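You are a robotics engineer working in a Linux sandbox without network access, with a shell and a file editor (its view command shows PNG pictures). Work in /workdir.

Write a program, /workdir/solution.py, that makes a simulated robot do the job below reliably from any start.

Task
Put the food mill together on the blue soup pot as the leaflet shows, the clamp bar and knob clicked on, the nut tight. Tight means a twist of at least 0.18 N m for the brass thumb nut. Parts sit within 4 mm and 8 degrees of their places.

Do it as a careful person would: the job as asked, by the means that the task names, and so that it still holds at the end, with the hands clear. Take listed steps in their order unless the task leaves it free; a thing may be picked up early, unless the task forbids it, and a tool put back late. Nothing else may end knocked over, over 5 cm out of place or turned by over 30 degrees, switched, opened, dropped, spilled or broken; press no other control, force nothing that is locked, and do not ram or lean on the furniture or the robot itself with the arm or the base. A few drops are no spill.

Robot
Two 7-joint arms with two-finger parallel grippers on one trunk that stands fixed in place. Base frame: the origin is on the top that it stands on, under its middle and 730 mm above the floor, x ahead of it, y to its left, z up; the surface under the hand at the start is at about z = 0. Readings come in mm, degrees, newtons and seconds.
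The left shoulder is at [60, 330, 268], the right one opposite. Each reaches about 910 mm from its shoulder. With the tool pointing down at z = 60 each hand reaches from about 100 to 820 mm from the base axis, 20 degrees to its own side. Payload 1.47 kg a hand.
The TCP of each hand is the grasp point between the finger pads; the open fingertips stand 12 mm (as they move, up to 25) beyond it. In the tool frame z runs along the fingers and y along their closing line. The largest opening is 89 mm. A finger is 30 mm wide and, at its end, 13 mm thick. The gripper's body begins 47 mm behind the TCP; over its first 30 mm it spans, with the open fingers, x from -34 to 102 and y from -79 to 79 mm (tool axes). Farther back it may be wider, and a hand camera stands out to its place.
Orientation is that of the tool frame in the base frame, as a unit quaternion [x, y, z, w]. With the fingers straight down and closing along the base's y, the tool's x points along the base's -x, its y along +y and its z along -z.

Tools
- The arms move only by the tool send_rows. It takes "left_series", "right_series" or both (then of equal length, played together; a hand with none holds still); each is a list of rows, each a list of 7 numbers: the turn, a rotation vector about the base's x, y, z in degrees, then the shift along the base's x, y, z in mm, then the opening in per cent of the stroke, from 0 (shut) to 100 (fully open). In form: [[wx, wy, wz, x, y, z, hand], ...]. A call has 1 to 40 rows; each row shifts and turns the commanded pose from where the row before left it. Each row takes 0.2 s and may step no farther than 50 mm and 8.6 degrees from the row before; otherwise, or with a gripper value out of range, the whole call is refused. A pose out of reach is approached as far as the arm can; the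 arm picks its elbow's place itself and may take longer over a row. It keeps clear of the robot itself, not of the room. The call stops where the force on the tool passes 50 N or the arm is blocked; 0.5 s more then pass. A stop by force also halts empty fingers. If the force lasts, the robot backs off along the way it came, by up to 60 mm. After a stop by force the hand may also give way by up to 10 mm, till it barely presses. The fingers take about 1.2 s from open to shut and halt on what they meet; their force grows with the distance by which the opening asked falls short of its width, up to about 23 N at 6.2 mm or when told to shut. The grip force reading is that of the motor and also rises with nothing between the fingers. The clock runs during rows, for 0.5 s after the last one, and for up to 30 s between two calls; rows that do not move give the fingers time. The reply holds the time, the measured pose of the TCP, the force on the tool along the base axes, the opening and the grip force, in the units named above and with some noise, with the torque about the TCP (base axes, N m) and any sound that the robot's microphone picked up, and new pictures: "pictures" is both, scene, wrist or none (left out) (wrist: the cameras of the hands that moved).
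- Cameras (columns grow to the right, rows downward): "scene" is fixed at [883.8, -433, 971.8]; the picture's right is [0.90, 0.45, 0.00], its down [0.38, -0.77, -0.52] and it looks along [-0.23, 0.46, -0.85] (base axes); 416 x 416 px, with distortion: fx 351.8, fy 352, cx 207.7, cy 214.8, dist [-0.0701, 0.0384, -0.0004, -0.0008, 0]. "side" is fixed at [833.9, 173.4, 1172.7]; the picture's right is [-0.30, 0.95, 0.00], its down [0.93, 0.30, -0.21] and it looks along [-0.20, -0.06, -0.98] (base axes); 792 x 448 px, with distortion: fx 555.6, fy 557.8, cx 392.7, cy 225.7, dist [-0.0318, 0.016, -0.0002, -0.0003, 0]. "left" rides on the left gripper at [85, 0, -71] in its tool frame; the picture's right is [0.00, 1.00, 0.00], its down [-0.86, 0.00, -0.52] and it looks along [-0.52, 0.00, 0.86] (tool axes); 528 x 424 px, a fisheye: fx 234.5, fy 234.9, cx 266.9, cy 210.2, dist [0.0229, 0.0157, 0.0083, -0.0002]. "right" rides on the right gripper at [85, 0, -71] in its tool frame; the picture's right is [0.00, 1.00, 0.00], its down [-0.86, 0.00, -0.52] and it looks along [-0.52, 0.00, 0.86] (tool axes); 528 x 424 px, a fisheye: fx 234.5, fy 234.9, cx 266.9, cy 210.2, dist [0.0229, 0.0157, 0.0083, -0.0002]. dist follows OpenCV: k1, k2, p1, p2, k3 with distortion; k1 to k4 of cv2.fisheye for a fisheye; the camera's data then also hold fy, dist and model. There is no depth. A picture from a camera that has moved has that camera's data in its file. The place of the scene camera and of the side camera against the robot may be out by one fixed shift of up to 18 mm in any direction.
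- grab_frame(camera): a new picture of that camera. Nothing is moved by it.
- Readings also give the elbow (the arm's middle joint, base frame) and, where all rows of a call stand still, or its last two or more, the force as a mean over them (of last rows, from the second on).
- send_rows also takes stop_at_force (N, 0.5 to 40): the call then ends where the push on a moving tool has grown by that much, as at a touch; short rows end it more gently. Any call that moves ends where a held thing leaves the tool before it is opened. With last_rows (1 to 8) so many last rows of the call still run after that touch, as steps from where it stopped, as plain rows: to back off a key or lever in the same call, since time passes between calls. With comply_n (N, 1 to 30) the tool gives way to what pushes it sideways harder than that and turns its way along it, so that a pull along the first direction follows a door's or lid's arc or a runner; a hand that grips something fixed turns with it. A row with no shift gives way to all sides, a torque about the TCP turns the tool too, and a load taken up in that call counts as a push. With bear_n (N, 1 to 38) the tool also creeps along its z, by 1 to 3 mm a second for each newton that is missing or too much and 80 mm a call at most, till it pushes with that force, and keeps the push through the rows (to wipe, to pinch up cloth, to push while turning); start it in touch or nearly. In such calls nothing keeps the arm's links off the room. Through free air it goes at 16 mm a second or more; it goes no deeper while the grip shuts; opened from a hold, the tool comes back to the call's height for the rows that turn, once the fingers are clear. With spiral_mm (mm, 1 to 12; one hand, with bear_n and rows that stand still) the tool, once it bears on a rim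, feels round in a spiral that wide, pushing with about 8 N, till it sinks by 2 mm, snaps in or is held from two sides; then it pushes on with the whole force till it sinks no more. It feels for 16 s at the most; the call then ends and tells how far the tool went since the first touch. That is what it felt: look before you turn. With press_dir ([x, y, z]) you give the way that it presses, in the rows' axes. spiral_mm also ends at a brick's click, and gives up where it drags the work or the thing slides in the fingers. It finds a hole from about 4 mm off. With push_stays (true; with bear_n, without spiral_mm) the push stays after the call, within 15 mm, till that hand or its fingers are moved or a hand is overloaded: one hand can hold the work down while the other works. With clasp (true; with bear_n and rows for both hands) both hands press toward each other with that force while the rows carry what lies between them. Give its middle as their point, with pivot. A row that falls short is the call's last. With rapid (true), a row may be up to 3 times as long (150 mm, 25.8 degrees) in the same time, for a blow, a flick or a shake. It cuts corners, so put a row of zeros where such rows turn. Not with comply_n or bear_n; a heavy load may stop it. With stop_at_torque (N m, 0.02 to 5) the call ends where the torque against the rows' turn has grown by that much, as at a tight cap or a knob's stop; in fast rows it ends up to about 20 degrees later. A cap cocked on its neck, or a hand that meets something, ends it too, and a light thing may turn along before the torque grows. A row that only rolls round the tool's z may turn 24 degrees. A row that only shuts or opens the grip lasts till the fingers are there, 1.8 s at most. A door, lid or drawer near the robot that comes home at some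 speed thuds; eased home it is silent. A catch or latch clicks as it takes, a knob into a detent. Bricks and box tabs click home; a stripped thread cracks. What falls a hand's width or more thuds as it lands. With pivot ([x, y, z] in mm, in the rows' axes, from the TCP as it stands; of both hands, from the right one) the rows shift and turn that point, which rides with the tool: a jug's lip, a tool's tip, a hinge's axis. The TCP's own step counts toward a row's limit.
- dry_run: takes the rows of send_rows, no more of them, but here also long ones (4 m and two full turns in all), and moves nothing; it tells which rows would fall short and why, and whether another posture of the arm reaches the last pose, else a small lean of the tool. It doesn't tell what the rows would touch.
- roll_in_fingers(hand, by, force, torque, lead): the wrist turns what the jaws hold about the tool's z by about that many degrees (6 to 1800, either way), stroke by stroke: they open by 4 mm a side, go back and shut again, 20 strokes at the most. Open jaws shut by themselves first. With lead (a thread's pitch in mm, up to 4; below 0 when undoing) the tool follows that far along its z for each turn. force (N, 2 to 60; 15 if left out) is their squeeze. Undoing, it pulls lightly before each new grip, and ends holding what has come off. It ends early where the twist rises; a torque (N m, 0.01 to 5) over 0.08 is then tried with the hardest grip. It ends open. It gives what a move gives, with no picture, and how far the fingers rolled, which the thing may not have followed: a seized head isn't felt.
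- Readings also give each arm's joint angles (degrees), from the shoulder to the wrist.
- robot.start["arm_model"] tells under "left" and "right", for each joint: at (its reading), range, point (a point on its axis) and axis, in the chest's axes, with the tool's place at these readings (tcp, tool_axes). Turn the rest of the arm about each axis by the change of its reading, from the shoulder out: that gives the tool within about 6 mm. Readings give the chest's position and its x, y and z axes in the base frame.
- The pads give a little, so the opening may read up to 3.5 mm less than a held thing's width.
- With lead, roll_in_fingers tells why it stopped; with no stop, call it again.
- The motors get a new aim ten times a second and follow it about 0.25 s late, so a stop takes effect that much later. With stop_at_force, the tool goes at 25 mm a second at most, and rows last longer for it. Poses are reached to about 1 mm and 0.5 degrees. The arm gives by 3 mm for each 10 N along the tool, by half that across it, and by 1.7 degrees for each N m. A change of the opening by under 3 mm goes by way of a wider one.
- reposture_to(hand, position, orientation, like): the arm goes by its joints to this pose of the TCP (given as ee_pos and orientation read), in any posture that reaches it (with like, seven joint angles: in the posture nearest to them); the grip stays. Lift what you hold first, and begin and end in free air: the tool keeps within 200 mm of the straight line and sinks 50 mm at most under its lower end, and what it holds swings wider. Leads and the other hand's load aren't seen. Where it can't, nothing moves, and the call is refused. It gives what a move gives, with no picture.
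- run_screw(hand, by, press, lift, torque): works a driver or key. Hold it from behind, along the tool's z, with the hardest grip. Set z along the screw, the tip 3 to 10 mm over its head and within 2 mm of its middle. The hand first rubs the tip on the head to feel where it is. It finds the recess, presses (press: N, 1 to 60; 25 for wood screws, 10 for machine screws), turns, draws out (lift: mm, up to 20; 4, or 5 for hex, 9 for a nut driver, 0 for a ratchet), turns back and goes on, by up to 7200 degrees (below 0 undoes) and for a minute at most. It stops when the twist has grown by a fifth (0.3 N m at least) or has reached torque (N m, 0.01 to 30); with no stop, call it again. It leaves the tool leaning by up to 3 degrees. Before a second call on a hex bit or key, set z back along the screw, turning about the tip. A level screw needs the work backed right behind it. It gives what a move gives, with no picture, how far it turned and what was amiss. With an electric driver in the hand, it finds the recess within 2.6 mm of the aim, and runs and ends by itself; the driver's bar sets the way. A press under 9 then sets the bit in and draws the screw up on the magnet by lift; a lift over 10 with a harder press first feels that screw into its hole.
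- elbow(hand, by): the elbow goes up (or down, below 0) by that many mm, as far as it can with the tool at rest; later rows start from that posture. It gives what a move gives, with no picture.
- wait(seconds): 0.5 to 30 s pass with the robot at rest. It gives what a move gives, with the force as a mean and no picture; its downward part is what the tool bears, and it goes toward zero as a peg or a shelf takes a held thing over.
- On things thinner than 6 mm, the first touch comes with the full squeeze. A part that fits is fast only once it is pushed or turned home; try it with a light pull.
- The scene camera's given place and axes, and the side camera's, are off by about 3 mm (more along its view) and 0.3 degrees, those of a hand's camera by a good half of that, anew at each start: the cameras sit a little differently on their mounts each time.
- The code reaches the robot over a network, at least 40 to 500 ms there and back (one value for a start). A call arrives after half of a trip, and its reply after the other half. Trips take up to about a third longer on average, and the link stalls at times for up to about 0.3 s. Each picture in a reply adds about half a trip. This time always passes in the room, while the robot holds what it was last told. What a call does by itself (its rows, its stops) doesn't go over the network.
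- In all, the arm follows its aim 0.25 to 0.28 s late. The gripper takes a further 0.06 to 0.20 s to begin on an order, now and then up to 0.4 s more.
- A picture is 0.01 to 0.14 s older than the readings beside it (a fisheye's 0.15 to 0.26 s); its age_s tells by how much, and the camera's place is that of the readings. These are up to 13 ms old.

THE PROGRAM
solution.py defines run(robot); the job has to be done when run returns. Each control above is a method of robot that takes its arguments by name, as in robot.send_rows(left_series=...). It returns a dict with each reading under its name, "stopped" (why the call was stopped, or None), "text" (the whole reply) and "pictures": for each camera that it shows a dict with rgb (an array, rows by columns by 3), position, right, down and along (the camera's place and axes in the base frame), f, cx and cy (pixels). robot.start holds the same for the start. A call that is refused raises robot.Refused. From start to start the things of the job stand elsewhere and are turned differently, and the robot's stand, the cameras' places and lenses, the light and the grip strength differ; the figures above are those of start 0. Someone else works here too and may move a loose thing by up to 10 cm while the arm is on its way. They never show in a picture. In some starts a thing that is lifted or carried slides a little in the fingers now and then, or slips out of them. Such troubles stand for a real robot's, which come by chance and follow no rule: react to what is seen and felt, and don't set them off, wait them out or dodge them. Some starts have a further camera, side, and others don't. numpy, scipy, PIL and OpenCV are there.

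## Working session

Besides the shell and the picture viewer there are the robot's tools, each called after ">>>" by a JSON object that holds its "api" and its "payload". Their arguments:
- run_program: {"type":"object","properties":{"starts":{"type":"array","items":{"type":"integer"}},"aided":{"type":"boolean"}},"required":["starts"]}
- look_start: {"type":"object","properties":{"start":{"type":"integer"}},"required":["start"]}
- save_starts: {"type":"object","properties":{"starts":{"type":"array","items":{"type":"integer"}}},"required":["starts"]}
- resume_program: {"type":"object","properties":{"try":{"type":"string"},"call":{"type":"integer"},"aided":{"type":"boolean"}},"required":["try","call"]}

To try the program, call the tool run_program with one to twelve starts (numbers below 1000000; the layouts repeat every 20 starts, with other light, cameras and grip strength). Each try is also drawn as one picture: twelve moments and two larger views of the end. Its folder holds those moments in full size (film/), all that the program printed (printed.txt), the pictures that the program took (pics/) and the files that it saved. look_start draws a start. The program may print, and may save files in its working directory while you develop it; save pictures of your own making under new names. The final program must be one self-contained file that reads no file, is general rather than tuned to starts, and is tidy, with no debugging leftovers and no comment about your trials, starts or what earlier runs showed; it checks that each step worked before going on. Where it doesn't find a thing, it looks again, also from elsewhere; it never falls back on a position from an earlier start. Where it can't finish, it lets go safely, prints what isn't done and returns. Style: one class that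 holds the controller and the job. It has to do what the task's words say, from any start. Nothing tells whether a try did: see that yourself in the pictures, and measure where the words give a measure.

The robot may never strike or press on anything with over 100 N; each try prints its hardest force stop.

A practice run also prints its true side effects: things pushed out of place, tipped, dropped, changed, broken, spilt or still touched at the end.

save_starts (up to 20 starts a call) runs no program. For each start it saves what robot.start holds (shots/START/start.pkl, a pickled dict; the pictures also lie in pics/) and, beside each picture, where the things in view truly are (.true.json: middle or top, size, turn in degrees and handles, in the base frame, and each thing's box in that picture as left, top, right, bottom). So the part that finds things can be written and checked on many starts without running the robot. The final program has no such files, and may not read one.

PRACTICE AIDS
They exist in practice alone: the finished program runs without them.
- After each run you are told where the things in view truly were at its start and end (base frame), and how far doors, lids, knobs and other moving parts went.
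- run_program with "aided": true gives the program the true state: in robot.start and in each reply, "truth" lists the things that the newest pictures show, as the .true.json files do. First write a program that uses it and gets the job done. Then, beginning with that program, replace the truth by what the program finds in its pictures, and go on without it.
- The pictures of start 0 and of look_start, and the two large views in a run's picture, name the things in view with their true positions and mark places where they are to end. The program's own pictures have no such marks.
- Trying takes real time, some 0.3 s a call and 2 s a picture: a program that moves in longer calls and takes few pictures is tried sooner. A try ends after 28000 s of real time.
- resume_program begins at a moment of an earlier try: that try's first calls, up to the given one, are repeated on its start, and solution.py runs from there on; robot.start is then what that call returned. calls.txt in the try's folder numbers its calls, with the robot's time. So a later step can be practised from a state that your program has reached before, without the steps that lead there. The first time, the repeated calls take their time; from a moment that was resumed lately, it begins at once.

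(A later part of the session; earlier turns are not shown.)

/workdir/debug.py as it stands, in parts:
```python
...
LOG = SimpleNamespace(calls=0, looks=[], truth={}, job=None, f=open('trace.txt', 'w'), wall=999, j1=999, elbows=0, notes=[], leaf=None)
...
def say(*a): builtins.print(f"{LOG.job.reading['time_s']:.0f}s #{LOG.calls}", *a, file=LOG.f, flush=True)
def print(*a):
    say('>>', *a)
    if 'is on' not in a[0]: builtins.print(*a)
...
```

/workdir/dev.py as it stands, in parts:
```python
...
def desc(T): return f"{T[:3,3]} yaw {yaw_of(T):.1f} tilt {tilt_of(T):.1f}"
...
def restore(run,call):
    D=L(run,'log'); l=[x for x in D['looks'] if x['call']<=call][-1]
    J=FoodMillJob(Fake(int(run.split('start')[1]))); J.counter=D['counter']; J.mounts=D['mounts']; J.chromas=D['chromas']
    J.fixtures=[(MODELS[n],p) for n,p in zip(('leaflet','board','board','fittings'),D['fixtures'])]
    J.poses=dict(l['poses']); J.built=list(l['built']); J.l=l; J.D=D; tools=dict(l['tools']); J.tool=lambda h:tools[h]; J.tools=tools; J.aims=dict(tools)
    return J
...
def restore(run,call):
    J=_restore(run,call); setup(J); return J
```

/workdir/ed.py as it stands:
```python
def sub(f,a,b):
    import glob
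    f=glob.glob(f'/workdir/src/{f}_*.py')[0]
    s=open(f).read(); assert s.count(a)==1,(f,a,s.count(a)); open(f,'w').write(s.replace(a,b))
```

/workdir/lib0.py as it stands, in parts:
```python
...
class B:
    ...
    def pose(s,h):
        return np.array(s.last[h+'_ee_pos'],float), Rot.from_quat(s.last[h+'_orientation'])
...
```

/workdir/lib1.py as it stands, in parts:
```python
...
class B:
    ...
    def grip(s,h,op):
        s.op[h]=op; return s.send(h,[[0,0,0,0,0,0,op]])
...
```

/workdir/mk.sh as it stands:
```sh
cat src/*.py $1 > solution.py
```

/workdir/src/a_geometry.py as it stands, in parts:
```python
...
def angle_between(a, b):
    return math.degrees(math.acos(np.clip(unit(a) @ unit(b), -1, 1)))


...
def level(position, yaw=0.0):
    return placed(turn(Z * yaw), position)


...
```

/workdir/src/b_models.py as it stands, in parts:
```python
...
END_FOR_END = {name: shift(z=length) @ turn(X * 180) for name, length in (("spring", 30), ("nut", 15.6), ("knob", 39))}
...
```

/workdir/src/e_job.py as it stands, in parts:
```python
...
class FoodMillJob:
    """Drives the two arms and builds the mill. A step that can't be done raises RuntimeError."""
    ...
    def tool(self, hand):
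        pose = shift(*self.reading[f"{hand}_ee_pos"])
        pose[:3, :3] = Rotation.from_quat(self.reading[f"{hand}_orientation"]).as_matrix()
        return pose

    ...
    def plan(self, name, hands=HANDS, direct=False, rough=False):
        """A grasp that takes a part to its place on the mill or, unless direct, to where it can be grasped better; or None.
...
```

```bash
cd /workdir && cat > e24.py <<'E'
from ed import sub
sub('d','''                for cost, goal in goals]
        ends = sorted''','''                for cost, goal in goals if goal[2] @ usual[:, 2] < 0.1 and abs(goal[2] @ usual[:, 1]) < abs(tool[2, 1]) + 0.1]
        ends = sorted''')
E
python3 e24.py && cat > t56.py <<'E'
from dev import *
import cProfile,pstats
for call in (322,):
    J=restore('035_start42',call)
    print(desc(J.poses['nut']),J.built)
    for P in (J.poses['nut'], level((620,-350,0))):
        J.poses['nut']=P@END_FOR_END['nut']
        t=time.time(); pr=cProfile.Profile(); pr.enable(); p=J.plan('nut'); pr.disable()
        print(call,desc(P),f'{time.time()-t:.1f}s', p and (p.hand,p.final,round(p.cost,1),p.grip[:3,3],round(angle_between(p.grip[:3,2],-Z)),desc(p.goal),'leans',round(angle_between((p.pose@p.grip)[:3,2],-Z)),round(angle_between((p.goal@p.grip)[:3,2],-Z))))
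        if p:
            pstats.Stats(pr).sort_stats('cumtime').print_stats(12)
            J.poses['nut']=p.goal; t=time.time(); p=J.plan('nut')
            print('    then',f'{time.time()-t:.1f}s', p and (p.hand,p.final,round(p.cost,1),p.grip[:3,3],round(angle_between(p.grip[:3,2],-Z))))
E
python3 t56.py | cut -c1-200
```

```text
[498.15 -76.29 180.23] yaw 105.0 tilt 4.1 ['pot', 'hopper', 'disc', 'paddle', 'spring', 'bar', 'crank']
322 [498.15 -76.29 180.23] yaw 105.0 tilt 4.1 45.6s ('right', False, np.float64(43.5), array([ 11.57, -11.57,  -8.56]), 135, '[520.  232.2  22.2] yaw -45.0 tilt 90.0', 'leans', 48, 45)
         9297273 function calls (9294808 primitive calls) in 45.600 seconds

   Ordered by: cumulative time
   List reduced from 215 to 12 due to restriction <12>

   ncalls  tottime  percall  cumtime  percall filename:lineno(function)
        1    0.007    0.007   45.600   45.600 /workdir/src/e_job.py:461(plan)
       12    0.001    0.000   45.518    3.793 /workdir/src/e_job.py:454(best_move)
 2857/488    0.003    0.000   45.382    0.093 {built-in method builtins.min}
       24    0.001    0.000   45.379    1.891 /workdir/src/e_job.py:458(<genexpr>)
       12    0.971    0.081   45.372    3.781 /workdir/src/d_planning.py:216(plan_move)
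     9600    0.337    0.000   31.323    0.003 /workdir/src/d_planning.py:226(effort)
     4784    0.492    0.000   30.957    0.006 /workdir/src/d_planning.py:186(strain)
     9824    3.699    0.000   25.328    0.003 /workdir/src/d_planning.py:166(posture)
   320986    2.854    0.000    8.782    0.000 /workdir/src/a_geometry.py:23(unit)
    15080    0.249    0.000    6.299    0.000 /workdir/src/a_geometry.py:83(yaw_of)
    15080    0.279    0.000    5.978    0.000 /workdir/src/a_geometry.py:75(swing)


    then 2.5s ('left', np.True_, np.float64(17.4), array([-17.77,   0.  ,  18.5 ]), 45)
322 [ 620. -350.    0.] yaw 0.0 tilt 0.0 17.0s None
```

```bash
cd /workdir && sed -i 's/< abs(tool\[2, 1\]) + 0.1\]/< abs(tool[2, 1]) + 0.18]/' src/d_planning.py && cat > exp15.py <<'E'


_sr = FoodMillJob.sits_right
def sr(s, name, views):
    r = _sr(s, name, views)
    if name == 'nut' and r and not getattr(LOG, 'flipped', 0):
        LOG.flipped = 1; say('FORCE FLIP'); s.poses['nut'] = s.poses['nut'] @ END_FOR_END['nut']; return False
    return r
FoodMillJob.sits_right = sr
E
cat debug.py exp15.py > /tmp/x.py; sh mk.sh /tmp/x.py
```

```text
(no output)
```

>>> {"api": "run_program", "payload": {"starts": [11,13,15], "aided": true}}

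```text
start 11: the program ran to its end; ended at 1812 s after 679 calls; force stops 0; side effects: none; picture: runs/036_start11/film.png
truly, at the start (base frame, mm): enamel soup pot middle [566.0, 69.0, 45.0], turned 6.0 degrees; mill hopper middle [488.0, -266.0, 44.0], turned -88.0 degrees; sieve disc middle [413.0, 188.0, 22.0], turned 2.0 degrees; mill paddle middle [404.0, 455.0, 65.0], turned -75.0 degrees; coil spring middle [709.0, -239.0, 15.0], turned -145.0 degrees; crank arm middle [685.0, 387.0, 21.0], turned 112.0 degrees; clamp bar middle [567.0, 293.0, 25.0], turned -172.0 degrees; brass thumb nut middle [693.0, -347.0, 8.0], turned 44.0 degrees; crank knob middle [439.0, 61.0, 19.0], turned -50.0 degrees; beech board middle [533.0, -254.0, 5.0], turned 92.0 degrees; leaflet middle [214.0, 67.0, 133.0], turned 94.0 degrees; beech board middle [530.0, 340.0, 15.0], turned 90.0 degrees
truly, at the end (base frame, mm): enamel soup pot middle [566.0, 69.0, 45.0], turned 6.0 degrees; mill hopper middle [606.0, 57.0, 105.0], turned -17.0 degrees; sieve disc middle [567.0, 69.0, 87.0], turned 2.0 degrees; mill paddle middle [566.0, 69.0, 133.0], turned -112.0 degrees; coil spring middle [566.0, 69.0, 124.0], turned -151.0 degrees; crank arm middle [558.0, 40.0, 180.0], turned -106.0 degrees; clamp bar middle [567.0, 68.0, 147.0], turned 163.0 degrees; brass thumb nut middle [566.0, 69.0, 187.0], turned 34.0 degrees; crank knob middle [549.0, 10.0, 189.0], turned -52.0 degrees; beech board middle [533.0, -254.0, 5.0], turned 92.0 degrees; beech board middle [530.0, 340.0, 15.0], turned 90.0 degrees
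The nut slipped out of the fingers.
The nut is tight.
The food mill is put together.

start 13: the program ran to its end; ended at 1459 s after 630 calls; force stops 0; side effects: none; picture: runs/036_start13/film.png
truly, at the start (base frame, mm): enamel soup pot middle [447.0, 53.0, 45.0], turned 86.0 degrees; mill hopper middle [449.0, -292.0, 44.0], turned -94.0 degrees; sieve disc middle [447.0, 231.0, 22.0], turned -96.0 degrees; mill paddle middle [376.0, 474.0, 58.0], turned -18.0 degrees; coil spring middle [645.0, -431.0, 10.0], turned -4.0 degrees; crank arm middle [647.0, 172.0, 20.0], turned -36.0 degrees; clamp bar middle [572.0, 304.0, 25.0], turned -92.0 degrees; brass thumb nut middle [700.0, -43.0, 8.0], turned 83.0 degrees; crank knob middle [555.0, -12.0, 19.0], turned 174.0 degrees; leaflet middle [217.0, 23.0, 133.0], turned 82.0 degrees; beech board middle [540.0, 350.0, 15.0], turned 86.0 degrees; beech board middle [521.0, -247.0, 5.0], turned 88.0 degrees
truly, at the end (base frame, mm): enamel soup pot middle [447.0, 53.0, 45.0], turned 86.0 degrees; mill hopper middle [487.0, 62.0, 105.0], turned 14.0 degrees; sieve disc middle [448.0, 53.0, 87.0], turned -103.0 degrees; mill paddle middle [447.0, 53.0, 133.0], turned -79.0 degrees; coil spring middle [447.0, 53.0, 124.0], turned -40.0 degrees; crank arm middle [456.0, 24.0, 180.0], turned -74.0 degrees; clamp bar middle [448.0, 53.0, 147.0], turned 14.0 degrees; brass thumb nut middle [447.0, 53.0, 187.0], turned 48.0 degrees; crank knob middle [464.0, -7.0, 189.0], turned 175.0 degrees; beech board middle [521.0, -247.0, 5.0], turned 88.0 degrees; beech board middle [540.0, 350.0, 15.0], turned 86.0 degrees
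The nut slipped out of the fingers.
The nut is tight.
The food mill is put together.

start 15: the program ran to its end; ended at 1286 s after 589 calls; force stops 0; side effects: mill nut on the floor; picture: runs/036_start15/film.png
truly, at the start (base frame, mm): enamel soup pot middle [447.0, 8.0, 45.0], turned -130.0 degrees; mill hopper middle [424.0, -318.0, 44.0], turned -101.0 degrees; sieve disc middle [414.0, 229.0, 22.0], turned 19.0 degrees; mill paddle middle [639.0, 356.0, 63.0], turned 9.0 degrees; coil spring middle [541.0, -348.0, 24.0], turned -23.0 degrees; crank arm middle [607.0, 45.0, 15.0], turned 116.0 degrees; clamp bar middle [370.0, 386.0, 20.0], turned -30.0 degrees; brass thumb nut middle [665.0, -147.0, 8.0], turned -87.0 degrees; crank knob middle [597.0, -75.0, 19.0], turned -147.0 degrees; beech board middle [470.0, -316.0, 5.0], turned 79.0 degrees; leaflet middle [176.0, -34.0, 133.0], turned 86.0 degrees; beech board middle [485.0, 323.0, 15.0], turned 96.0 degrees
truly, at the end (base frame, mm): enamel soup pot middle [447.0, 8.0, 45.0], turned -130.0 degrees; mill hopper middle [412.0, 28.0, 105.0], turned 150.0 degrees; sieve disc middle [446.0, 7.0, 87.0], turned 25.0 degrees; mill paddle middle [446.0, 8.0, 133.0], turned 60.0 degrees; coil spring middle [446.0, 8.0, 124.0], turned -25.0 degrees; crank arm middle [462.0, 35.0, 178.0], turned 60.0 degrees; clamp bar middle [447.0, 8.0, 147.0], turned -31.0 degrees; brass thumb nut middle [837.0, -54.0, -722.0], turned 53.0 degrees; crank knob middle [597.0, -75.0, 19.0], turned -147.0 degrees; beech board middle [470.0, -316.0, 5.0], turned 79.0 degrees; beech board middle [485.0, 323.0, 15.0], turned 96.0 degrees
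The nut slipped out of the fingers.
The nut slipped out of the fingers.
Stopped: the nut is nowhere to be seen. Not done: putting the nut on, putting the knob on, tightening the nut, setting the mill true.
```

```bash
cd /workdir; for s in 11 13 15; do echo "=== $s"; awk '/crank is on/{f=1} f' runs/036_start$s/trace.txt | awk '/nut is on/{exit} 1' | grep -v -E "search (knob)|track|steer" | cut -c1-200 | head -75; done
```

```text
=== 11
486s #215 >> The crank is on.
513s #227 search nut 0.74  [ 692.5 -347.1   -0.5] y0.0 t0.0 [err [-0.5 -0.1 -0.7] y44 t0]
513s #227 APPROACH nut right final=True cost 9.1 w26.6 gap 42.6 grip [-4.3  2.5 26.4] pitch 0 goalyaw -150 j [  9  42 -15  83  11  57 -11]
529s #234   grip True moved(tool) [-0.1 -0.2  1.1] [0.2 0.2 0.6] [0.69, 0.68, 0.66, 0.63] gap 27.4 [err [-0.4  0.1 -1. ] y44 t0]
529s #234 pick_up True gap 27.4
532s #235    ! stopped in row 7 (right hand): the held thing left the tool; the commanded pose is now the measured one
533s #236 >> The nut slipped out of the fingers.
537s #238 set down
560s #248 survey (0,)
560s #248 search nut 0.48  [ 698.8 -360.4   12.7] y89.2 t93.0 [err [-1.1 -0.6 -0.8] y1 t90]
598s #263 search nut 0.50  [ 699.4 -360.7   11.7] y89.1 t93.6 [err [-0.5 -0.9 -1.8] y1 t90]
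598s #263 search nut 0.48 76 [ 699.4 -360.8   11.4] y88.5 t93.8 [err [-0.4 -1.1 -2.1] y1 t90]
598s #263 search nut 0.48 92 [ 699.4 -360.8   11.4] y88.5 t93.8 [err [-0.4 -1.1 -2.1] y1 t90]
598s #263 search nut 0.48 144 [ 699.4 -360.8   11.4] y88.5 t93.8 [err [-0.4 -1.1 -2.1] y1 t90]
653s #277 search nut 0.70  [ 700.1 -358.8   13.5] y91.7 t90.4 [err [-0.1  1.   0.4] y1 t90]
653s #277 APPROACH nut right final=False cost 29.9 w26.6 gap 42.6 grip [-23.1   0.    7.8] pitch 90 goalyaw 92 j [ 34  56 -19  74 -47  77 -39]
697s #286   grip True moved(tool) [-0.8 -0.2  0.7] [0.2 0.3 0.2] [0.76, 0.78, 0.75, 0.72] gap 27.6 [err [ 0.3  0.6 -0.3] y1 t90]
697s #286 pick_up True gap 27.6
703s #289   grip True moved(tool) [-0.4 -0.   0.9] [ 0.1 -0.  -0.2] [0.79, 0.8, 0.77, 0.76] gap 27.6 [err [-0.1  0.6 -1.2] y1 t90]
708s #291     guarded False left [ 0.3  0.1 11.5] F [0.2, -0.2, 0.1] part [ 520.6 -247.8   21.9] y91.3 t90.6
711s #293 set down
722s #297 search nut 0.71  [ 520.7 -249.    21.1] y90.8 t89.2 [err [-0.4 -0.2 -0.9] y2 t90]
722s #297 APPROACH nut right final=True cost 15.0 w26.6 gap 42.6 grip [-16.7   0.   19.1] pitch 56 goalyaw 75 j [ 11  20  14 117 -32  59 -46]
738s #304   grip True moved(tool) [ 0.4 -0.3 -0.3] [ 0.2 -1.2 -0.5] [0.67, 0.66, 0.61, 0.66] gap 28.0 [err [-0.5 -0.5 -1.3] y1 t90]
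738s #304 pick_up True gap 28.0
757s #314   grip True moved(tool) [ 0.6  0.1 -0.1] [-0.2  1.4 -0.5] [0.73, 0.72, 0.72, 0.67] gap 28.0 [err [-0.1  0.9  0.6] y20 t1]
757s #314   blade -105.6 [err [-0.4  0.7  1. ] y-106 t0]
757s #314   measure paddle True [0.26, 0.26, 0.2] [566.4  70.7  76.6] y-105.6 t0.2 [err [-0.4  0.7  1. ] y-106 t0]
764s #318     guarded False left [-0.1 -0.2  5. ] F [-0.2, 0.2, -0.6] part [566.6  70.5 186.1] y74.8 t0.4
764s #318 lower True [566.6  70.5 186.1] y74.8 t0.4 aim [566.7  70.7 185. ] y75.0 t0.2
774s #324 SITS nut True [0.62, 0.62] [565.9  69.9 185.7] y74.8 t0.9 off [-1.  -1.   0.7] [err [-0.1  0.8 -0.5] y20 t1]
774s #324 FORCE FLIP
822s #333 search nut 0.60 177.55527614000815 [565.2  68.8 201.1] y89.2 t178.5 [err [-1.  -0.1 -0.7] y20 t1]
822s #333 APPROACH nut left final=False cost 36.9 w26.6 gap 42.6 grip [-11.8  11.8  -3.5] pitch 124 goalyaw 45 j [ 30  16  22 104 -54  75 -65]
864s #340    ! stopped in row 1 (left hand): the held thing left the tool; the commanded pose is now the measured one
864s #340   grip False moved(tool) [0. 0. 0.] [-0.  0. -0.] [0.01, 0.18, 0.01, 0.0] gap 0.0 [err [ 0.6 -1.1 25.5] y27 t0]
869s #342 pick_up False gap 42.4
909s #350 search nut 0.74 177.13727157006568 [564.3  71.  199.8] y-173.3 t178.2 [err [ 0.1  0.9 -1. ] y27 t0]
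965s #368 search nut 0.83 175.82754055236478 [564.5  70.1 200.7] y97.0 t178.6 [err [ 0.3  0.2 -0.1] y27 t0]
965s #368 APPROACH nut right final=False cost 40.3 w26.6 gap 42.6 grip [-12.7 -12.7  -4.3] pitch 124 goalyaw -90 j [ 17  15  42 114 -81  56 111]
1009s #377   grip True moved(tool) [-0.5 -0.7  1.2] [ 2.1  0.8 -1.7] [0.79, 0.8, 0.77, 0.72] gap 27.2 [err [ 1.  -0.6 -1.3] y27 t1]
1009s #377 pick_up True gap 27.2
1024s #383   grip True moved(tool) [-0.  -0.1  0.4] [ 0.8 -2.2  0.8] [0.63, 0.64, 0.51, 0.64] gap 27.2 [err [ 1.1 -1.7 -1.3] y-136 t90]
1029s #385     guarded False left [-0.1  0.3 11.9] F [0.1, -0.5, 0.1] part [ 514.4 -234.2   22.1] y-90.1 t90.0
1032s #387 set down
1049s #395 search nut 0.72  [ 516.2 -229.2   22.1] y-92.2 t90.2 [err [0.5 0.1 0.1] y-135 t90]
1049s #395 APPROACH nut right final=True cost 15.1 w26.6 gap 42.6 grip [-16.7   0.   19.1] pitch 56 goalyaw -0 j [-24  36  25  96   9  75  41]
1065s #402   grip True moved(tool) [ 0.1 -0.4 -0.4] [ 0.3 -0.5 -1. ] [0.67, 0.15, 0.59, 0.65] gap 28.2 [err [ 0.5 -0.3 -0.5] y-136 t90]
1065s #402 pick_up True gap 28.2
1079s #409   grip True moved(tool) [ 0.8 -0.2 -0.6] [0.6 0.9 0.4] [0.8, 0.79, 0.77, 0.77] gap 28.2 [err [ 0.3 -0.2  2.3] y-96 t179]
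1079s #409   blade -106.0 [err [0.4 1.1 0.9] y-106 t0]
1079s #409   measure paddle True [0.17, 0.18, 0.19] [562.9  70.8  76.6] y-106.0 t0.6 [err [0.4 1.1 0.9] y-106 t0]
1087s #413     guarded False left [ 0.2 -0.4 10.7] F [0.2, 0.5, 0.3] part [564.   70.9 191.8] y-0.0 t0.6
1090s #415     guarded False left [ 0.1  0.7 11. ] F [-0.9, -0.2, 0.6] part [562.9  72.4 191.9] y-0.0 t0.8
1091s #416   grip True moved(tool) [ 0.9  0.1 -0.2] [-0.3 -0.6  0.7] [0.79, 0.77, 0.73, 0.77] gap 27.1 [err [-0.5  0.2  2.6] y-104 t179]
1094s #418     guarded False left [ 0.2 -0.4 11.3] F [-1.0, -0.3, 0.6] part [565.   71.4 192.4] y-0.1 t0.3
1096s #420     guarded False left [-0.   0.8 11.5] F [0.1, -0.4, -1.3] part [562.4  72.  192.5] y0.3 t0.6
1099s #422 lower True [562.9  70.4 182.4] y-0.2 t0.5 aim [563.7  71.4 185. ] y-0.0 t0.6
1109s #428 SITS nut False [0.7, 0.71] [563.2  69.9 195.9] y-166.0 t177.0 off [-1.9 -1.7 10.9] [err [ 0.6 -0.1  0.1] y-104 t176]
1151s #435 search nut 0.78 171.68816255148482 [563.1  68.3 194.9] y-31.7 t176.5 [err [ 0.2 -1.2 -0.9] y-104 t176]
1151s #435 APPROACH nut right final=False cost 42.3 w26.6 gap 42.6 grip [ 0.  14.9 -6.6] pitch 148 goalyaw 180 j [ 31  34  35  77 -53  83 -69]
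1195s #444   grip True moved(tool) [ 0.   0.1 -0.1] [-0.3 -0.5 -0.2] [0.79, 0.37, 0.55, 0.76] gap 28.3 [err [-0.2 -0.6 -0.7] y-104 t176]
1195s #444 pick_up True gap 28.3
1209s #451   grip True moved(tool) [ 0.5  0.1 -0.3] [-0.2  0.5 -0.1] [0.68, 0.65, 0.54, 0.51] gap 28.3 [err [-0.1  0.9  0.1] y179 t90]
1213s #453     guarded False left [-0.5  0.7 12.6] F [-0.4, -1.0, -0.3] part [ 519.5 -247.1   22.8] y-179.8 t89.9
1216s #455 set down
1230s #461 search nut 0.73  [ 520.  -248.2   21.3] y-179.9 t89.7 [err [-0.1 -0.4 -0.7] y180 t90]
1230s #461 APPROACH nut right final=True cost 16.3 w26.6 gap 42.6 grip [-17.9   0.   19.9] pitch 56 goalyaw 75 j [ 15  23  16 110 -37  72 -40]
1245s #468   grip True moved(tool) [ 0.6 -0.4 -0.3] [ 0.5 -0.7 -0.3] [0.68, 0.68, 0.61, 0.67] gap 28.1 [err [-0.4 -0.  -0.7] y-180 t90]
1245s #468 pick_up True gap 28.1
1265s #478   grip True moved(tool) [ 1.1  0.1 -0.1] [-0.4  1.9 -0.5] [0.75, 0.74, 0.74, 0.68] gap 27.4 [err [-0.1  0.5  0.8] y157 t1]
1265s #478   blade -107.6 [err [-0.8  0.5  1.1] y-106 t0]
1265s #478   measure paddle True [0.23, 0.26, 0.2] [562.1  70.3  76.8] y-107.6 t0.2 [err [-0.8  0.5  1.1] y-106 t0]
1272s #482     guarded False left [0.7 0.2 5.3] F [-0.5, 0.6, 0.3] part [563.   70.9 186.4] y75.0 t0.2
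1272s #482 lower True [563.   70.9 186.4] y75.0 t0.2 aim [562.3  70.6 185. ] y75.0 t0.2
=== 13
416s #215 >> The crank is on.
439s #225 search nut 0.70  [700.3 -43.7  -1.5] y0.1 t0.0 [err [ 0.3 -0.7 -1.7] y83 t0]
439s #225 APPROACH nut right final=True cost 9.6 w26.6 gap 42.6 grip [ 0.  -0.  26.4] pitch 0 goalyaw 120 j [ 25  47  -1  74   1  51 -68]
453s #232   grip True moved(tool) [-0.3  0.3  1.5] [-0.1 -0.1 -0.1] [0.76, 0.76, 0.72, 0.73] gap 27.4 [err [ 0.1 -0.9 -2. ] y84 t0]
453s #232 pick_up True gap 27.4
462s #237   grip True moved(tool) [-0.2  0.1  0.2] [-0.1 -0.2 -0. ] [0.78, 0.78, 0.76, 0.75] gap 27.4 [err [-0.3 -0.6 -2. ] y83 t1]
462s #237   blade -73.7 [err [-0.2  0.1  0.6] y-73 t0]
462s #237   measure paddle True [0.0, 0.03, 0.0] [444.9  54.   76.3] y-73.7 t0.1 [err [-0.2  0.1  0.6] y-73 t0]
467s #241     guarded False left [0.7 0.7 7.1] F [-0.9, 1.1, 0.4] part [445.4  54.6 188.1] y120.0 t0.3
470s #243     guarded False left [-0.   0.1  2.9] F [-0.5, -0.5, 0.0] part [444.4  53.7 183.9] y119.9 t0.1
470s #243 lower True [444.4  53.7 183.9] y119.9 t0.1 aim [444.7  54.1 185. ] y120.0 t0.1
478s #249 SITS nut True [0.63, 0.63] [444.1  53.1 184.1] y119.9 t0.8 off [-0.5 -1.1 -0.9] [err [-0.  -0.8 -1.1] y87 t0]
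478s #249 FORCE FLIP
515s #254 search nut 0.64 175.96839167116894 [443.6  54.6 201. ] y66.6 t180.0 [err [-0.3  0.6  0.2] y87 t0]
515s #254 APPROACH nut right final=False cost 37.0 w26.6 gap 42.6 grip [-11.8 -11.8  -3.5] pitch 124 goalyaw -135 j [  14    1    6  128   68   60 -120]
557s #263   grip True moved(tool) [-0.8  0.4  1.1] [-1.5  0.4  0.5] [0.68, 0.69, 0.6, 0.63] gap 27.7 [err [-0.1  1.6 -1.8] y86 t0]
557s #263 pick_up True gap 27.7
565s #267   grip True moved(tool) [-0.   0.   0.3] [ 0.4 -2.2  0.6] [0.64, 0.64, 0.48, 0.65] gap 27.7 [err [-0.2 -1.9 -1.7] y180 t90]
569s #269     guarded False left [ 0.1  1.  11.7] F [-0.5, 0.5, 0.2] part [ 520.1 -231.1   21.8] y-134.9 t90.1
571s #271 set down
585s #279 search nut 0.76  [ 522.5 -228.7   21.1] y-135.5 t90.6 [err [-0.6  1.5 -1. ] y-180 t90]
585s #279 APPROACH nut right final=True cost 15.5 w26.6 gap 42.6 grip [-14.1   0.   21. ] pitch 32 goalyaw -60 j [ -33   31   15  118   51   68 -144]
598s #286   grip True moved(tool) [-0.7 -0.1  0.4] [ 0.5 -1.1 -0.4] [0.72, 0.73, 0.56, 0.72] gap 27.8 [err [ 0.4  1.  -1.7] y-180 t90]
598s #286 pick_up True gap 27.8
602s #288    ! heard: thud
602s #288    ! stopped in row 7 (right hand): the held thing left the tool; the commanded pose is now the measured one
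603s #289 >> The nut slipped out of the fingers.
606s #291 set down
623s #301 survey (0,)
623s #301 search nut 0.47  [498.8 -75.3  10.8] y59.7 t87.7 [err [-0.3  0.5 -2. ] y-29 t90]
656s #316 search nut 0.48  [498.5 -75.5  10.8] y59.4 t88.8 [err [-0.5  0.2 -2.1] y-29 t90]
656s #316 search nut 0.48 76 [498.5 -75.5  10.8] y59.3 t88.8 [err [-0.5  0.2 -2.1] y-29 t90]
656s #316 search nut 0.48 92 [498.5 -75.5  10.8] y59.3 t88.9 [err [-0.5  0.2 -2.1] y-29 t90]
656s #316 search nut 0.48 144 [498.5 -75.5  10.8] y59.3 t88.9 [err [-0.5  0.2 -2.1] y-29 t90]
693s #321 search nut 0.60  [499.8 -74.6   9. ] y62.5 t85.4 [err [ 0.4  1.3 -3.4] y-29 t90]
693s #321 APPROACH nut left final=False cost 41.4 w26.6 gap 42.6 grip [-22.3   0.    4.8] pitch 124 goalyaw -117 j [ 52  49   7  73 -37  79 131]
732s #328   grip True moved(tool) [-0.1  0.  -1.6] [ 0.3 -3.1 -0.3] [0.65, 0.54, 0.48, 0.63] gap 28.0 [err [ 1.1  0.1 -2.9] y-27 t90]
732s #328 pick_up True gap 28.0
758s #345   grip True moved(tool) [ 0.2 -0.2 -0.5] [ 0.2 -1.1  0.2] [0.62, 0.58, 0.44, 0.65] gap 28.0 [err [-0.5 -0.1 -2.6] y142 t93]
762s #347     guarded False left [ 0.4 -0.1  9.8] F [-0.9, -0.9, -1.0] part [ 524.  -233.1   19.9] y-117.4 t85.5
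764s #349 set down
788s #362 search nut 0.69  [ 524.8 -233.3   19. ] y-117.9 t90.7 [err [ 0.2 -0.2 -3.1] y153 t90]
788s #362 APPROACH nut right final=True cost 15.9 w26.6 gap 42.6 grip [-14.1   0.   21. ] pitch 32 goalyaw -60 j [   0    5    1  140   56   32 -110]
805s #371   grip True moved(tool) [-0.2 -0.1  0.5] [ 0.2 -0.8 -0. ] [0.65, 0.66, 0.46, 0.65] gap 27.9 [err [ 0.4  0.3 -1.3] y153 t90]
805s #371 pick_up True gap 27.9
819s #381   grip True moved(tool) [-0.  -0.1  0.4] [ 0.2 -0.1 -0.1] [0.73, 0.3, 0.43, 0.57] gap 27.9 [err [ 0.9 -1.5 -1.5] y138 t180]
819s #381   blade -73.2 [err [-0.7 -0.5  1.3] y-74 t0]
819s #381   measure paddle True [0.53, 0.16, 0.17] [442.5  52.4  76.9] y-73.2 t0.2 [err [-0.7 -0.5  1.3] y-74 t0]
824s #385     guarded False left [0.1 0.6 7.8] F [1.0, -0.1, 0.2] part [442.2  53.  188.9] y-60.1 t0.3
827s #387 lower True [442.8  51.4 181.2] y-60.0 t0.4 aim [442.2  52.5 185. ] y-60.0 t0.2
835s #393 SITS nut False [0.74, 0.75] [443.3  50.9 195. ] y106.5 t177.1 off [ 1.1 -1.6 10. ] [err [ 0.1 -0.7 -0.8] y138 t176]
871s #398 search nut 0.61 170.75113078185154 [442.7  51.8 195.8] y111.0 t176.6 [err [-0.5  0.2  0. ] y138 t176]
871s #398 APPROACH nut right final=False cost 42.1 w26.6 gap 42.6 grip [-13.3  13.3  -4. ] pitch 135 goalyaw 135 j [ 44   9  30 114 -61  77 -59]
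912s #405   grip True moved(tool) [0.3 0.4 0.6] [-1.3 -0.4 -1.1] [0.72, 0.13, 0.66, 0.75] gap 28.0 [err [ 0.4  0.3 -0.4] y138 t176]
912s #405 pick_up True gap 28.0
920s #409   grip True moved(tool) [-0.2 -0.1  0.4] [0.1 0.4 0.1] [0.71, 0.6, 0.65, 0.67] gap 28.0 [err [ 0.   0.2 -0.2] y-3 t89]
923s #411     guarded False left [-0.3  0.1 12.2] F [0.5, -0.9, 0.9] part [ 519.7 -247.8   22.4] y135.1 t90.1
926s #413 set down
940s #422 search nut 0.68  [ 518.5 -249.6   21.4] y135.8 t90.3 [err [ 0.4 -0.8 -0.7] y0 t90]
940s #422 APPROACH nut right final=True cost 16.5 w26.6 gap 42.6 grip [-19.5   0.   14.9] pitch 56 goalyaw -30 j [ 44  22 -17 110 -26  68 -48]
956s #430   grip True moved(tool) [ 0.8 -0.6 -0.2] [ 0.4  0.3 -1.4] [0.66, 0.66, 0.61, 0.64] gap 28.0 [err [-0.1 -0.2 -0.4] y0 t90]
956s #430 pick_up True gap 28.0
970s #438   grip True moved(tool) [ 0.8 -0.1 -0.1] [ 0.5  2.3 -0.2] [0.79, 0.78, 0.78, 0.71] gap 28.0 [err [ 0.3 -0.5  0.4] y166 t1]
970s #438   blade -75.1 [err [ 0.1 -0.2  1.4] y-74 t0]
970s #438   measure paddle True [0.11, 0.02, 0.03] [443.2  52.8  77.1] y-75.1 t0.1 [err [ 0.1 -0.2  1.4] y-74 t0]
975s #442     guarded False left [ 0.7 -0.5  5.3] F [0.8, -0.3, 0.4] part [443.7  52.2 186.3] y-30.0 t0.2
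975s #442 lower True [443.7  52.2 186.3] y-30.0 t0.2 aim [443.1  52.8 185. ] y-30.0 t0.1
983s #448 SITS nut True [0.73, 0.73] [444.4  53.  185.4] y-30.0 t1.2 off [ 0.4 -0.1  0.4] [err [ 1.3  0.1 -0.8] y165 t1]
=== 15
449s #218 >> The crank is on.
468s #225 search nut 0.63  [ 665.  -146.     1.7] y-0.3 t0.0 [err [0.1 1.  1.5] y-87 t0]
468s #225 APPROACH nut left final=True cost 13.0 w26.6 gap 42.6 grip [ 2.1 -2.1 28.7] pitch 20 goalyaw -0 j [ 37  50   8  76 -41  35  65]
492s #239   grip True moved(tool) [-0.7  0.4  2.3] [ 0.2  0.7 -1.3] [0.78, 0.78, 0.75, 0.75] gap 26.9 [err [ 0.5  0.2 -1.2] y-73 t0]
492s #239 pick_up True gap 26.9
503s #245   grip True moved(tool) [ 0.1 -0.   0. ] [ 0.2  0.3 -0. ] [0.82, 0.8, 0.8, 0.78] gap 26.9 [err [ 0.5 -0.1 -1. ] y-80 t1]
503s #245   blade 59.7 [err [0.1 0.8 0.2] y60 t0]
503s #245   measure paddle True [0.67, 0.19, 0.21] [446.5   8.   75.8] y59.7 t0.4 [err [0.1 0.8 0.2] y60 t0]
510s #249     guarded False left [ 0.3 -0.   3.9] F [0.1, 0.3, 0.2] part [446.2   7.5 184.9] y-0.1 t0.4
510s #249 lower True [446.2   7.5 184.9] y-0.1 t0.4 aim [445.8   7.7 185. ] y0.0 t0.4
519s #255 SITS nut True [0.58, 0.58] [445.5   8.1 185.6] y-0.1 t0.2 off [-0.3  0.6  0.6] [err [-0.5  0.1  0.4] y-81 t0]
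519s #255 FORCE FLIP
575s #273 search nut 0.85 177.54996415549334 [446.2   7.9 200.8] y110.6 t178.4 [err [ 0. -0.  0.] y-81 t0]
575s #273 APPROACH nut right final=False cost 55.7 w26.6 gap 42.6 grip [-13.6  13.6  -5.1] pitch 124 goalyaw -45 j [ 40   6  31 122 -63  74 124]
619s #282   grip True moved(tool) [-0.5 -0.2  1.4] [ 0.4  1.1 -0.5] [0.78, 0.78, 0.67, 0.66] gap 27.8 [err [ 0.9  0.5 -1.7] y-81 t0]
619s #282 pick_up True gap 27.8
625s #284    ! heard: thud
625s #284    ! stopped in row 8 (right hand): the held thing left the tool; the commanded pose is now the measured one
625s #284 >> The nut slipped out of the fingers.
628s #286 set down
648s #295 survey (0,)
648s #295 search nut 0.76  [ 477.8 -291.3    7.6] y-0.0 t0.0 [err [-0.2 -1.3 -1.6] y51 t180]
670s #302 search nut 0.79  [ 477.8 -290.4    8.8] y-0.0 t0.0 [err [-0.2 -0.4 -0.4] y51 t180]
670s #302 APPROACH nut right final=True cost 9.3 w26.6 gap 42.6 grip [ 0.  -0.  26.4] pitch 0 goalyaw 150 j [ 42   4 -36 138   4  38 -82]
685s #309   grip True moved(tool) [0.  0.  0.1] [ 0.1 -0.6  0. ] [0.79, 0.79, 0.77, 0.77] gap 27.1 [err [-0.7  0.1 -0.8] y51 t180]
685s #309 pick_up True gap 27.1
695s #315   grip True moved(tool) [-0.1 -0.   0. ] [ 0.1 -0.2 -0. ] [0.81, 0.8, 0.78, 0.78] gap 27.1 [err [-0.2 -0.3 -1.1] y44 t179]
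695s #315   blade 59.6 [err [-0.6 -0.1  0. ] y60 t0]
695s #315   measure paddle True [0.16, 0.1, 0.12] [445.1   6.6  75.7] y59.6 t0.4 [err [-0.6 -0.1  0. ] y60 t0]
702s #319 lower True [445.7   6.8 180.6] y150.1 t0.9 aim [445.7   7.2 185. ] y150.0 t0.4
711s #325 SITS nut False [0.6, 0.62] [446.2   7.4 194.9] y125.3 t176.7 off [ 0.5 -0.2  9.9] [err [-0.1  0.1 -0.9] y41 t176]
754s #332 search nut 0.65 170.5693499363586 [446.2   7.  195.7] y135.4 t175.4 [err [-0.2 -0.4 -0.1] y41 t176]
754s #332 APPROACH nut right final=False cost 56.9 w26.6 gap 42.6 grip [-13.6  13.6  -5.1] pitch 124 goalyaw -45 j [ 65 -13  -8 138 -58  45 -87]
809s #347   grip True moved(tool) [-1.7  0.3  3. ] [-0.3  3.3  0.3] [0.6, 0.7, 0.62, 0.65] gap 28.1 [err [-0.2  1.5 -3.2] y41 t176]
809s #347 pick_up True gap 28.1
820s #353   grip True moved(tool) [0.1 0.  0.1] [-0.3 -0.7 -0.4] [0.65, 0.63, 0.6, 0.61] gap 28.1 [err [ 0.4 -3.  -1.9] y-2 t87]
824s #355     guarded False left [ 0.2  0.4 11.1] F [-1.0, 1.4, 0.8] part [ 520.2 -391.7   21.2] y-45.1 t90.3
827s #357 set down
843s #365 search nut 0.71  [ 521.3 -388.4   21.1] y-45.6 t90.4 [err [ 0.3 -0.2 -1. ] y0 t90]
843s #365 APPROACH nut right final=True cost 27.3 w26.6 gap 42.6 grip [-23.1   0.   12.8] pitch 90 goalyaw 90 j [ 30  13 -40 128  12  43  71]
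858s #372    ! stopped in row 1 (right hand): the held thing left the tool; the commanded pose is now the measured one
858s #372   grip False moved(tool) [0. 0. 0.] [ 0. -0. -0.] [0.08, 0.14, 0.12, 0.01] gap 0.0 [err [ 2.  -0.4 23.2] y0 t90]
862s #374 pick_up False gap 42.8
885s #388 search nut 0.63  [ 517.9 -389.1   16.5] y-91.4 t88.1 [err [-1.3 -0.9 -5.2] y0 t90]
885s #388 APPROACH nut right final=True cost 45.6 w26.6 gap 42.6 grip [-24.5   0.   13.3] pitch 66 goalyaw 105 j [  30   22  -55  125   52   58 -150]
902s #395   grip True moved(tool) [ 1.9  0.  -3.4] [-0.2  1.5  0.8] [0.74, 0.69, 0.73, 0.55] gap 28.2 [err [ 0.4 -0.5 -2.6] y-2 t90]
902s #395 pick_up True gap 28.2
924s #406   grip True moved(tool) [ 0.   0.1 -1. ] [-0.5  3.2 -0.5] [0.75, 0.2, 0.75, 0.42] gap 28.2 [err [-1.2  2.1  0.5] y126 t4]
924s #406   blade 59.6 [err [-1.   1.   1.9] y60 t0]
924s #406   measure paddle True [0.18, 0.12, 0.12] [444.7   8.3  77.6] y59.6 t0.4 [err [-1.   1.   1.9] y60 t0]
930s #410     guarded False left [ 0.6 -0.1  9.4] F [0.0, -1.1, 0.4] part [445.8   7.7 190.4] y105.0 t0.5
933s #412     guarded False left [0.1 0.1 8.9] F [1.0, 0.1, -0.3] part [444.9   8.4 189.9] y104.9 t0.4
934s #413   grip True moved(tool) [ 0.2 -0.1 -0.2] [0.2 0.1 0. ] [0.67, 0.28, 0.64, 0.62] gap 28.2 [err [-1.1  2.3  0.6] y125 t0]
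936s #415     guarded False left [-0.3  0.2  9.2] F [0.1, 0.1, 0.3] part [444.7   7.1 190.2] y104.7 t0.4
939s #417     guarded False left [ 0.  -0.1  9.2] F [0.0, -1.1, 0.6] part [445.9   6.2 190.2] y105.4 t0.3
941s #419     guarded False left [-0.  -0.1  9. ] F [0.4, -0.3, 0.6] part [445.3   9.5 190.1] y104.6 t0.4
944s #421     guarded False left [0.5 0.3 8.8] F [0.7, 1.0, 0.2] part [444.    8.9 189.9] y105.3 t0.6
944s #422   grip True moved(tool) [ 0.2 -0.  -0.2] [ 0.1 -0.4  0.1] [0.69, 0.24, 0.65, 0.64] gap 28.2 [err [-1.   1.6 -0.5] y125 t0]
947s #424     guarded False left [-0.  -0.4  9.1] F [0.0, -0.2, 0.0] part [446.4   8.1 190. ] y105.0 t0.2
950s #426     guarded False left [-0.   0.1  9.1] F [-0.3, -0.8, 0.0] part [444.4   6.2 190.1] y105.1 t0.6
952s #428     guarded False left [ 0.2 -0.2  9.1] F [-0.4, -0.4, 0.8] part [444.1   7.4 190. ] y104.7 t0.2
955s #430     guarded False left [ 0.  -0.2  9.3] F [-0.7, 0.2, 0.8] part [446.7   6.5 190.2] y105.1 t0.4
955s #430 lower False [446.7   6.5 190.2] y105.1 t0.4 aim [445.2   7.8 185. ] y105.0 t0.4
969s #437   grip True moved(tool) [3.9 0.  2.5] [-0.1 -4.8 -0.3] [0.24, 0.48, 0.31, 0.24] gap 27.0 [err [-1.3  6.8 17.1] y141 t33]
969s #437   blade 59.7 [err [-0.7  0.5  2.2] y60 t0]
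969s #437   measure paddle True [0.18, 0.17, 0.13] [445.2   7.9  77.9] y59.7 t0.4 [err [-0.7  0.5  2.2] y60 t0]
973s #439     guarded False left [ 0.8  0.6 11.2] F [-0.5, 0.1, 0.0] part [446.3   7.9 204.3] y105.0 t0.6
975s #441     guarded False left [ 0.4 -0.7  9.9] F [0.4, -0.1, 0.0] part [445.7   6.2 202.8] y105.0 t0.1
976s #442   grip True moved(tool) [ 0.9  0.1 -0.6] [-0.4  3.9 -0.3] [0.49, 0.24, 0.5, 0.38] gap 27.0 [err [-2.3  6.7 16.2] y141 t33]
979s #444     guarded False left [ 0.3  0.3 10.6] F [-0.4, 0.1, 0.5] part [445.1   8.  203.7] y105.5 t0.6
982s #446     guarded False left [-0.1 -0.7 10.3] F [-0.3, 0.4, 0.7] part [444.7   6.  203.3] y104.7 t0.5
984s #448     guarded False left [-0.   0.2 10.9] F [-0.6, -0.7, -0.5] part [444.5   7.4 203.9] y105.1 t0.4
986s #450     guarded False left [-0.8 -0.4 10.3] F [-0.2, -0.4, 1.1] part [445.9   6.  203.3] y105.1 t0.5
987s #451   grip True moved(tool) [ 0.   0.  -0.1] [-0.1  0.3 -0.2] [0.47, 0.15, 0.45, 0.44] gap 27.0 [err [-1.   6.1 16.2] y142 t37]
990s #453     guarded False left [ 0.6 -0.4 10.4] F [-0.8, -0.1, 1.4] part [446.    8.8 203.5] y104.6 t0.5
```

```bash
cd /workdir && awk '/#453/{f=1} f' runs/036_start15/trace.txt | grep -v -E "search (knob)|track|steer" | cut -c1-200 | head -50; for s in 11 13 15; do echo == $s; grep -E "!|slipped" runs/036_start$s/trace.txt | cut -c1-170 | grep -v "stopped in row.*push" | head -30; done
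```

```text
990s #453     guarded False left [ 0.6 -0.4 10.4] F [-0.8, -0.1, 1.4] part [446.    8.8 203.5] y104.6 t0.5
993s #455     guarded False left [ 0.1 -0.  10.5] F [0.2, -1.4, 1.8] part [446.9   6.7 203.6] y105.1 t0.6
995s #457     guarded False left [ 0.7  0.4 10.5] F [-0.2, -0.4, -0.3] part [445.1   9.3 203.5] y105.2 t0.4
998s #459     guarded False left [-0.2 -0.9 10.5] F [0.7, -0.3, 0.3] part [446.3   4.1 203.5] y104.6 t0.3
998s #459 lower False [446.3   4.1 203.5] y104.6 t0.3 aim [445.5   7.2 185. ] y105.0 t0.4
1012s #466   grip True moved(tool) [ 1.3 -0.1  0.3] [ 0.2  0.7 -0.3] [0.46, 0.19, 0.44, 0.35] gap 27.0 [err [-1.3  5.9 16.7] y143 t37]
1012s #466   blade 60.1 [err [-0.6  0.6  2.1] y60 t0]
1012s #466   measure paddle True [0.16, 0.14, 0.14] [445.2   9.   77.8] y60.1 t0.4 [err [-0.6  0.6  2.1] y60 t0]
1016s #468     guarded False left [ 0.3 -0.4 10.8] F [0.0, -0.7, 0.5] part [446.    7.9 203.7] y105.0 t0.3
1019s #470     guarded False left [ 0.1 -0.3 10.7] F [0.2, -1.3, 0.5] part [445.2   8.7 203.6] y105.1 t0.2
1020s #471   grip True moved(tool) [-0. -0.  0.] [ 0.1 -0.1 -0.1] [0.46, 0.17, 0.43, 0.44] gap 27.0 [err [-1.7  5.8 16.4] y143 t37]
1023s #473     guarded False left [-0.2  0.7 10.7] F [0.7, -0.7, 0.7] part [445.4   7.6 203.9] y105.0 t0.7
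1026s #475     guarded False left [ 0.  -0.5 10.8] F [0.2, -0.4, 0.9] part [445.6   9.2 203.8] y104.9 t0.4
1028s #477     guarded False left [ 0.6 -0.1 10.2] F [1.1, -0.7, 0.6] part [446.7   6.4 203.2] y105.1 t0.3
1031s #479     guarded False left [-0.5 -0.1 10.6] F [0.2, -0.3, 1.6] part [446.3   8.8 203.7] y104.9 t0.6
1032s #480   grip True moved(tool) [-0.1  0.   0. ] [-0.1 -0.3 -0.1] [0.47, 0.17, 0.44, 0.45] gap 27.0 [err [-1.6  6.6 16.6] y143 t37]
1035s #482     guarded False left [ 1.2 -0.6 10.7] F [0.8, -0.9, 0.9] part [445.8   9.5 203.7] y105.1 t0.5
1037s #484     guarded False left [-0.8  1.  13.7] F [-0.3, -0.2, 0.4] part [443.7  10.5 206.6] y104.6 t0.1
1040s #486     guarded False left [ 0.8 -0.8 10.2] F [0.6, -1.1, 1.0] part [445.7   5.8 203.3] y105.3 t0.8
1042s #488     guarded False left [-0.5 -0.  11.5] F [0.7, -0.2, 0.0] part [443.8   8.2 204.4] y104.8 t0.2
1042s #488 lower False [443.8   8.2 204.4] y104.8 t0.2 aim [445.6   8.3 185. ] y105.0 t0.4
1048s #491    ! heard: thud
1048s #491    ! stopped in row 7 (right hand): the held thing left the tool; the commanded pose is now the measured one
1048s #491 >> The nut slipped out of the fingers.
1050s #492    ! heard: thud, thud
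1052s #493 set down
1073s #504 survey (0,)
1073s #504 search nut 0.07  [581.5 364.4  17.5] y9.3 t84.9 [err [-247.8  419.5  740.1] y53 t180]
1111s #519 search nut 0.05  [451.8  91.3  19.1] y43.2 t99.5 [err [-379.6  150.6  739.8] y53 t180]
1111s #519 search nut 0.05 76 [510.6  12.   90.6] y-1.5 t86.7 [err [-318.6   65.8  813. ] y53 t180]
1111s #519 search nut 0.05 92 [467.6  37.5  94.9] y0.9 t32.6 [err [-365.2   92.1  823.5] y53 t180]
1111s #519 search nut 0.06 144 [483.8  56.4 155.6] y149.9 t96.8 [err [-359.9  114.3  876.6] y53 t180]
1148s #533 survey (120,)
1148s #533 search nut 0.07  [576.7 302.4   9.6] y6.8 t69.3 [err [-253.   357.1  734.3] y53 t180]
1188s #551 search nut 0.04  [570.9 -70.9  19.1] y49.3 t86.0 [err [-261.   -11.   741.6] y53 t180]
1188s #551 search nut 0.04 76 [442.6 -84.   91.1] y93.2 t95.9 [err [-394.8  -22.2  812.3] y53 t180]
1188s #551 search nut 0.06 92 [470.4  28.  108.4] y150.8 t90.3 [err [-373.4   85.8  830.3] y53 t180]
1188s #551 search nut 0.08 144 [484.   56.3 154.9] y152.0 t98.8 [err [-359.8  113.9  875.7] y53 t180]
1224s #564 survey (-90,)
1224s #564 search nut 0.06  [583.3 365.   12.2] y4.4 t90.5 [err [-245.9  419.6  734.1] y53 t180]
1263s #582 search nut 0.05  [578.6 -60.2   2. ] y-44.3 t32.2 [err [-255.2   -8.8  730.6] y53 t180]
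1263s #582 search nut 0.08 76 [507.2  14.5  92.4] y7.1 t102.7 [err [-322.2   69.5  812.7] y53 t180]
1263s #582 search nut 0.05 92 [484.4  21.   95.6] y92.7 t54.7 [err [-353.7   81.3  822.1] y53 t180]
1263s #582 search nut 0.05 144 [483.2  54.3 153.6] y150.3 t96.6 [err [-360.6  112.1  874.7] y53 t180]
1263s #582 >> Stopped: the nut is nowhere to be seen. Not done: putting the nut on, putting the knob on, tightening the nut, setting the mill true.
1286s #589 END ['pot', 'hopper', 'disc', 'paddle', 'spring', 'bar', 'crank'] cpu 467 elbow-wall 212 j1 -5.3 steps 51
== 11
401s #174    ! heard: snap
532s #235    ! stopped in row 7 (right hand): the held thing left the tool; the commanded pose is now the measured one
533s #236 >> The nut slipped out of the fingers.
864s #340    ! stopped in row 1 (left hand): the held thing left the tool; the commanded pose is now the measured one
1576s #566    ! stopped in row 1 (right hand): the held thing left the tool; the commanded pose is now the measured one
1707s #626    ! heard: snap
== 13
356s #178    ! heard: snap
602s #288    ! heard: thud
602s #288    ! stopped in row 7 (right hand): the held thing left the tool; the commanded pose is now the measured one
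603s #289 >> The nut slipped out of the fingers.
1371s #575    ! heard: snap
== 15
371s #175    ! heard: snap
625s #284    ! heard: thud
625s #284    ! stopped in row 8 (right hand): the held thing left the tool; the commanded pose is now the measured one
625s #284 >> The nut slipped out of the fingers.
858s #372    ! stopped in row 1 (right hand): the held thing left the tool; the commanded pose is now the measured one
1048s #491    ! heard: thud
1048s #491    ! stopped in row 7 (right hand): the held thing left the tool; the commanded pose is now the measured one
1048s #491 >> The nut slipped out of the fingers.
1050s #492    ! heard: thud, thud
```

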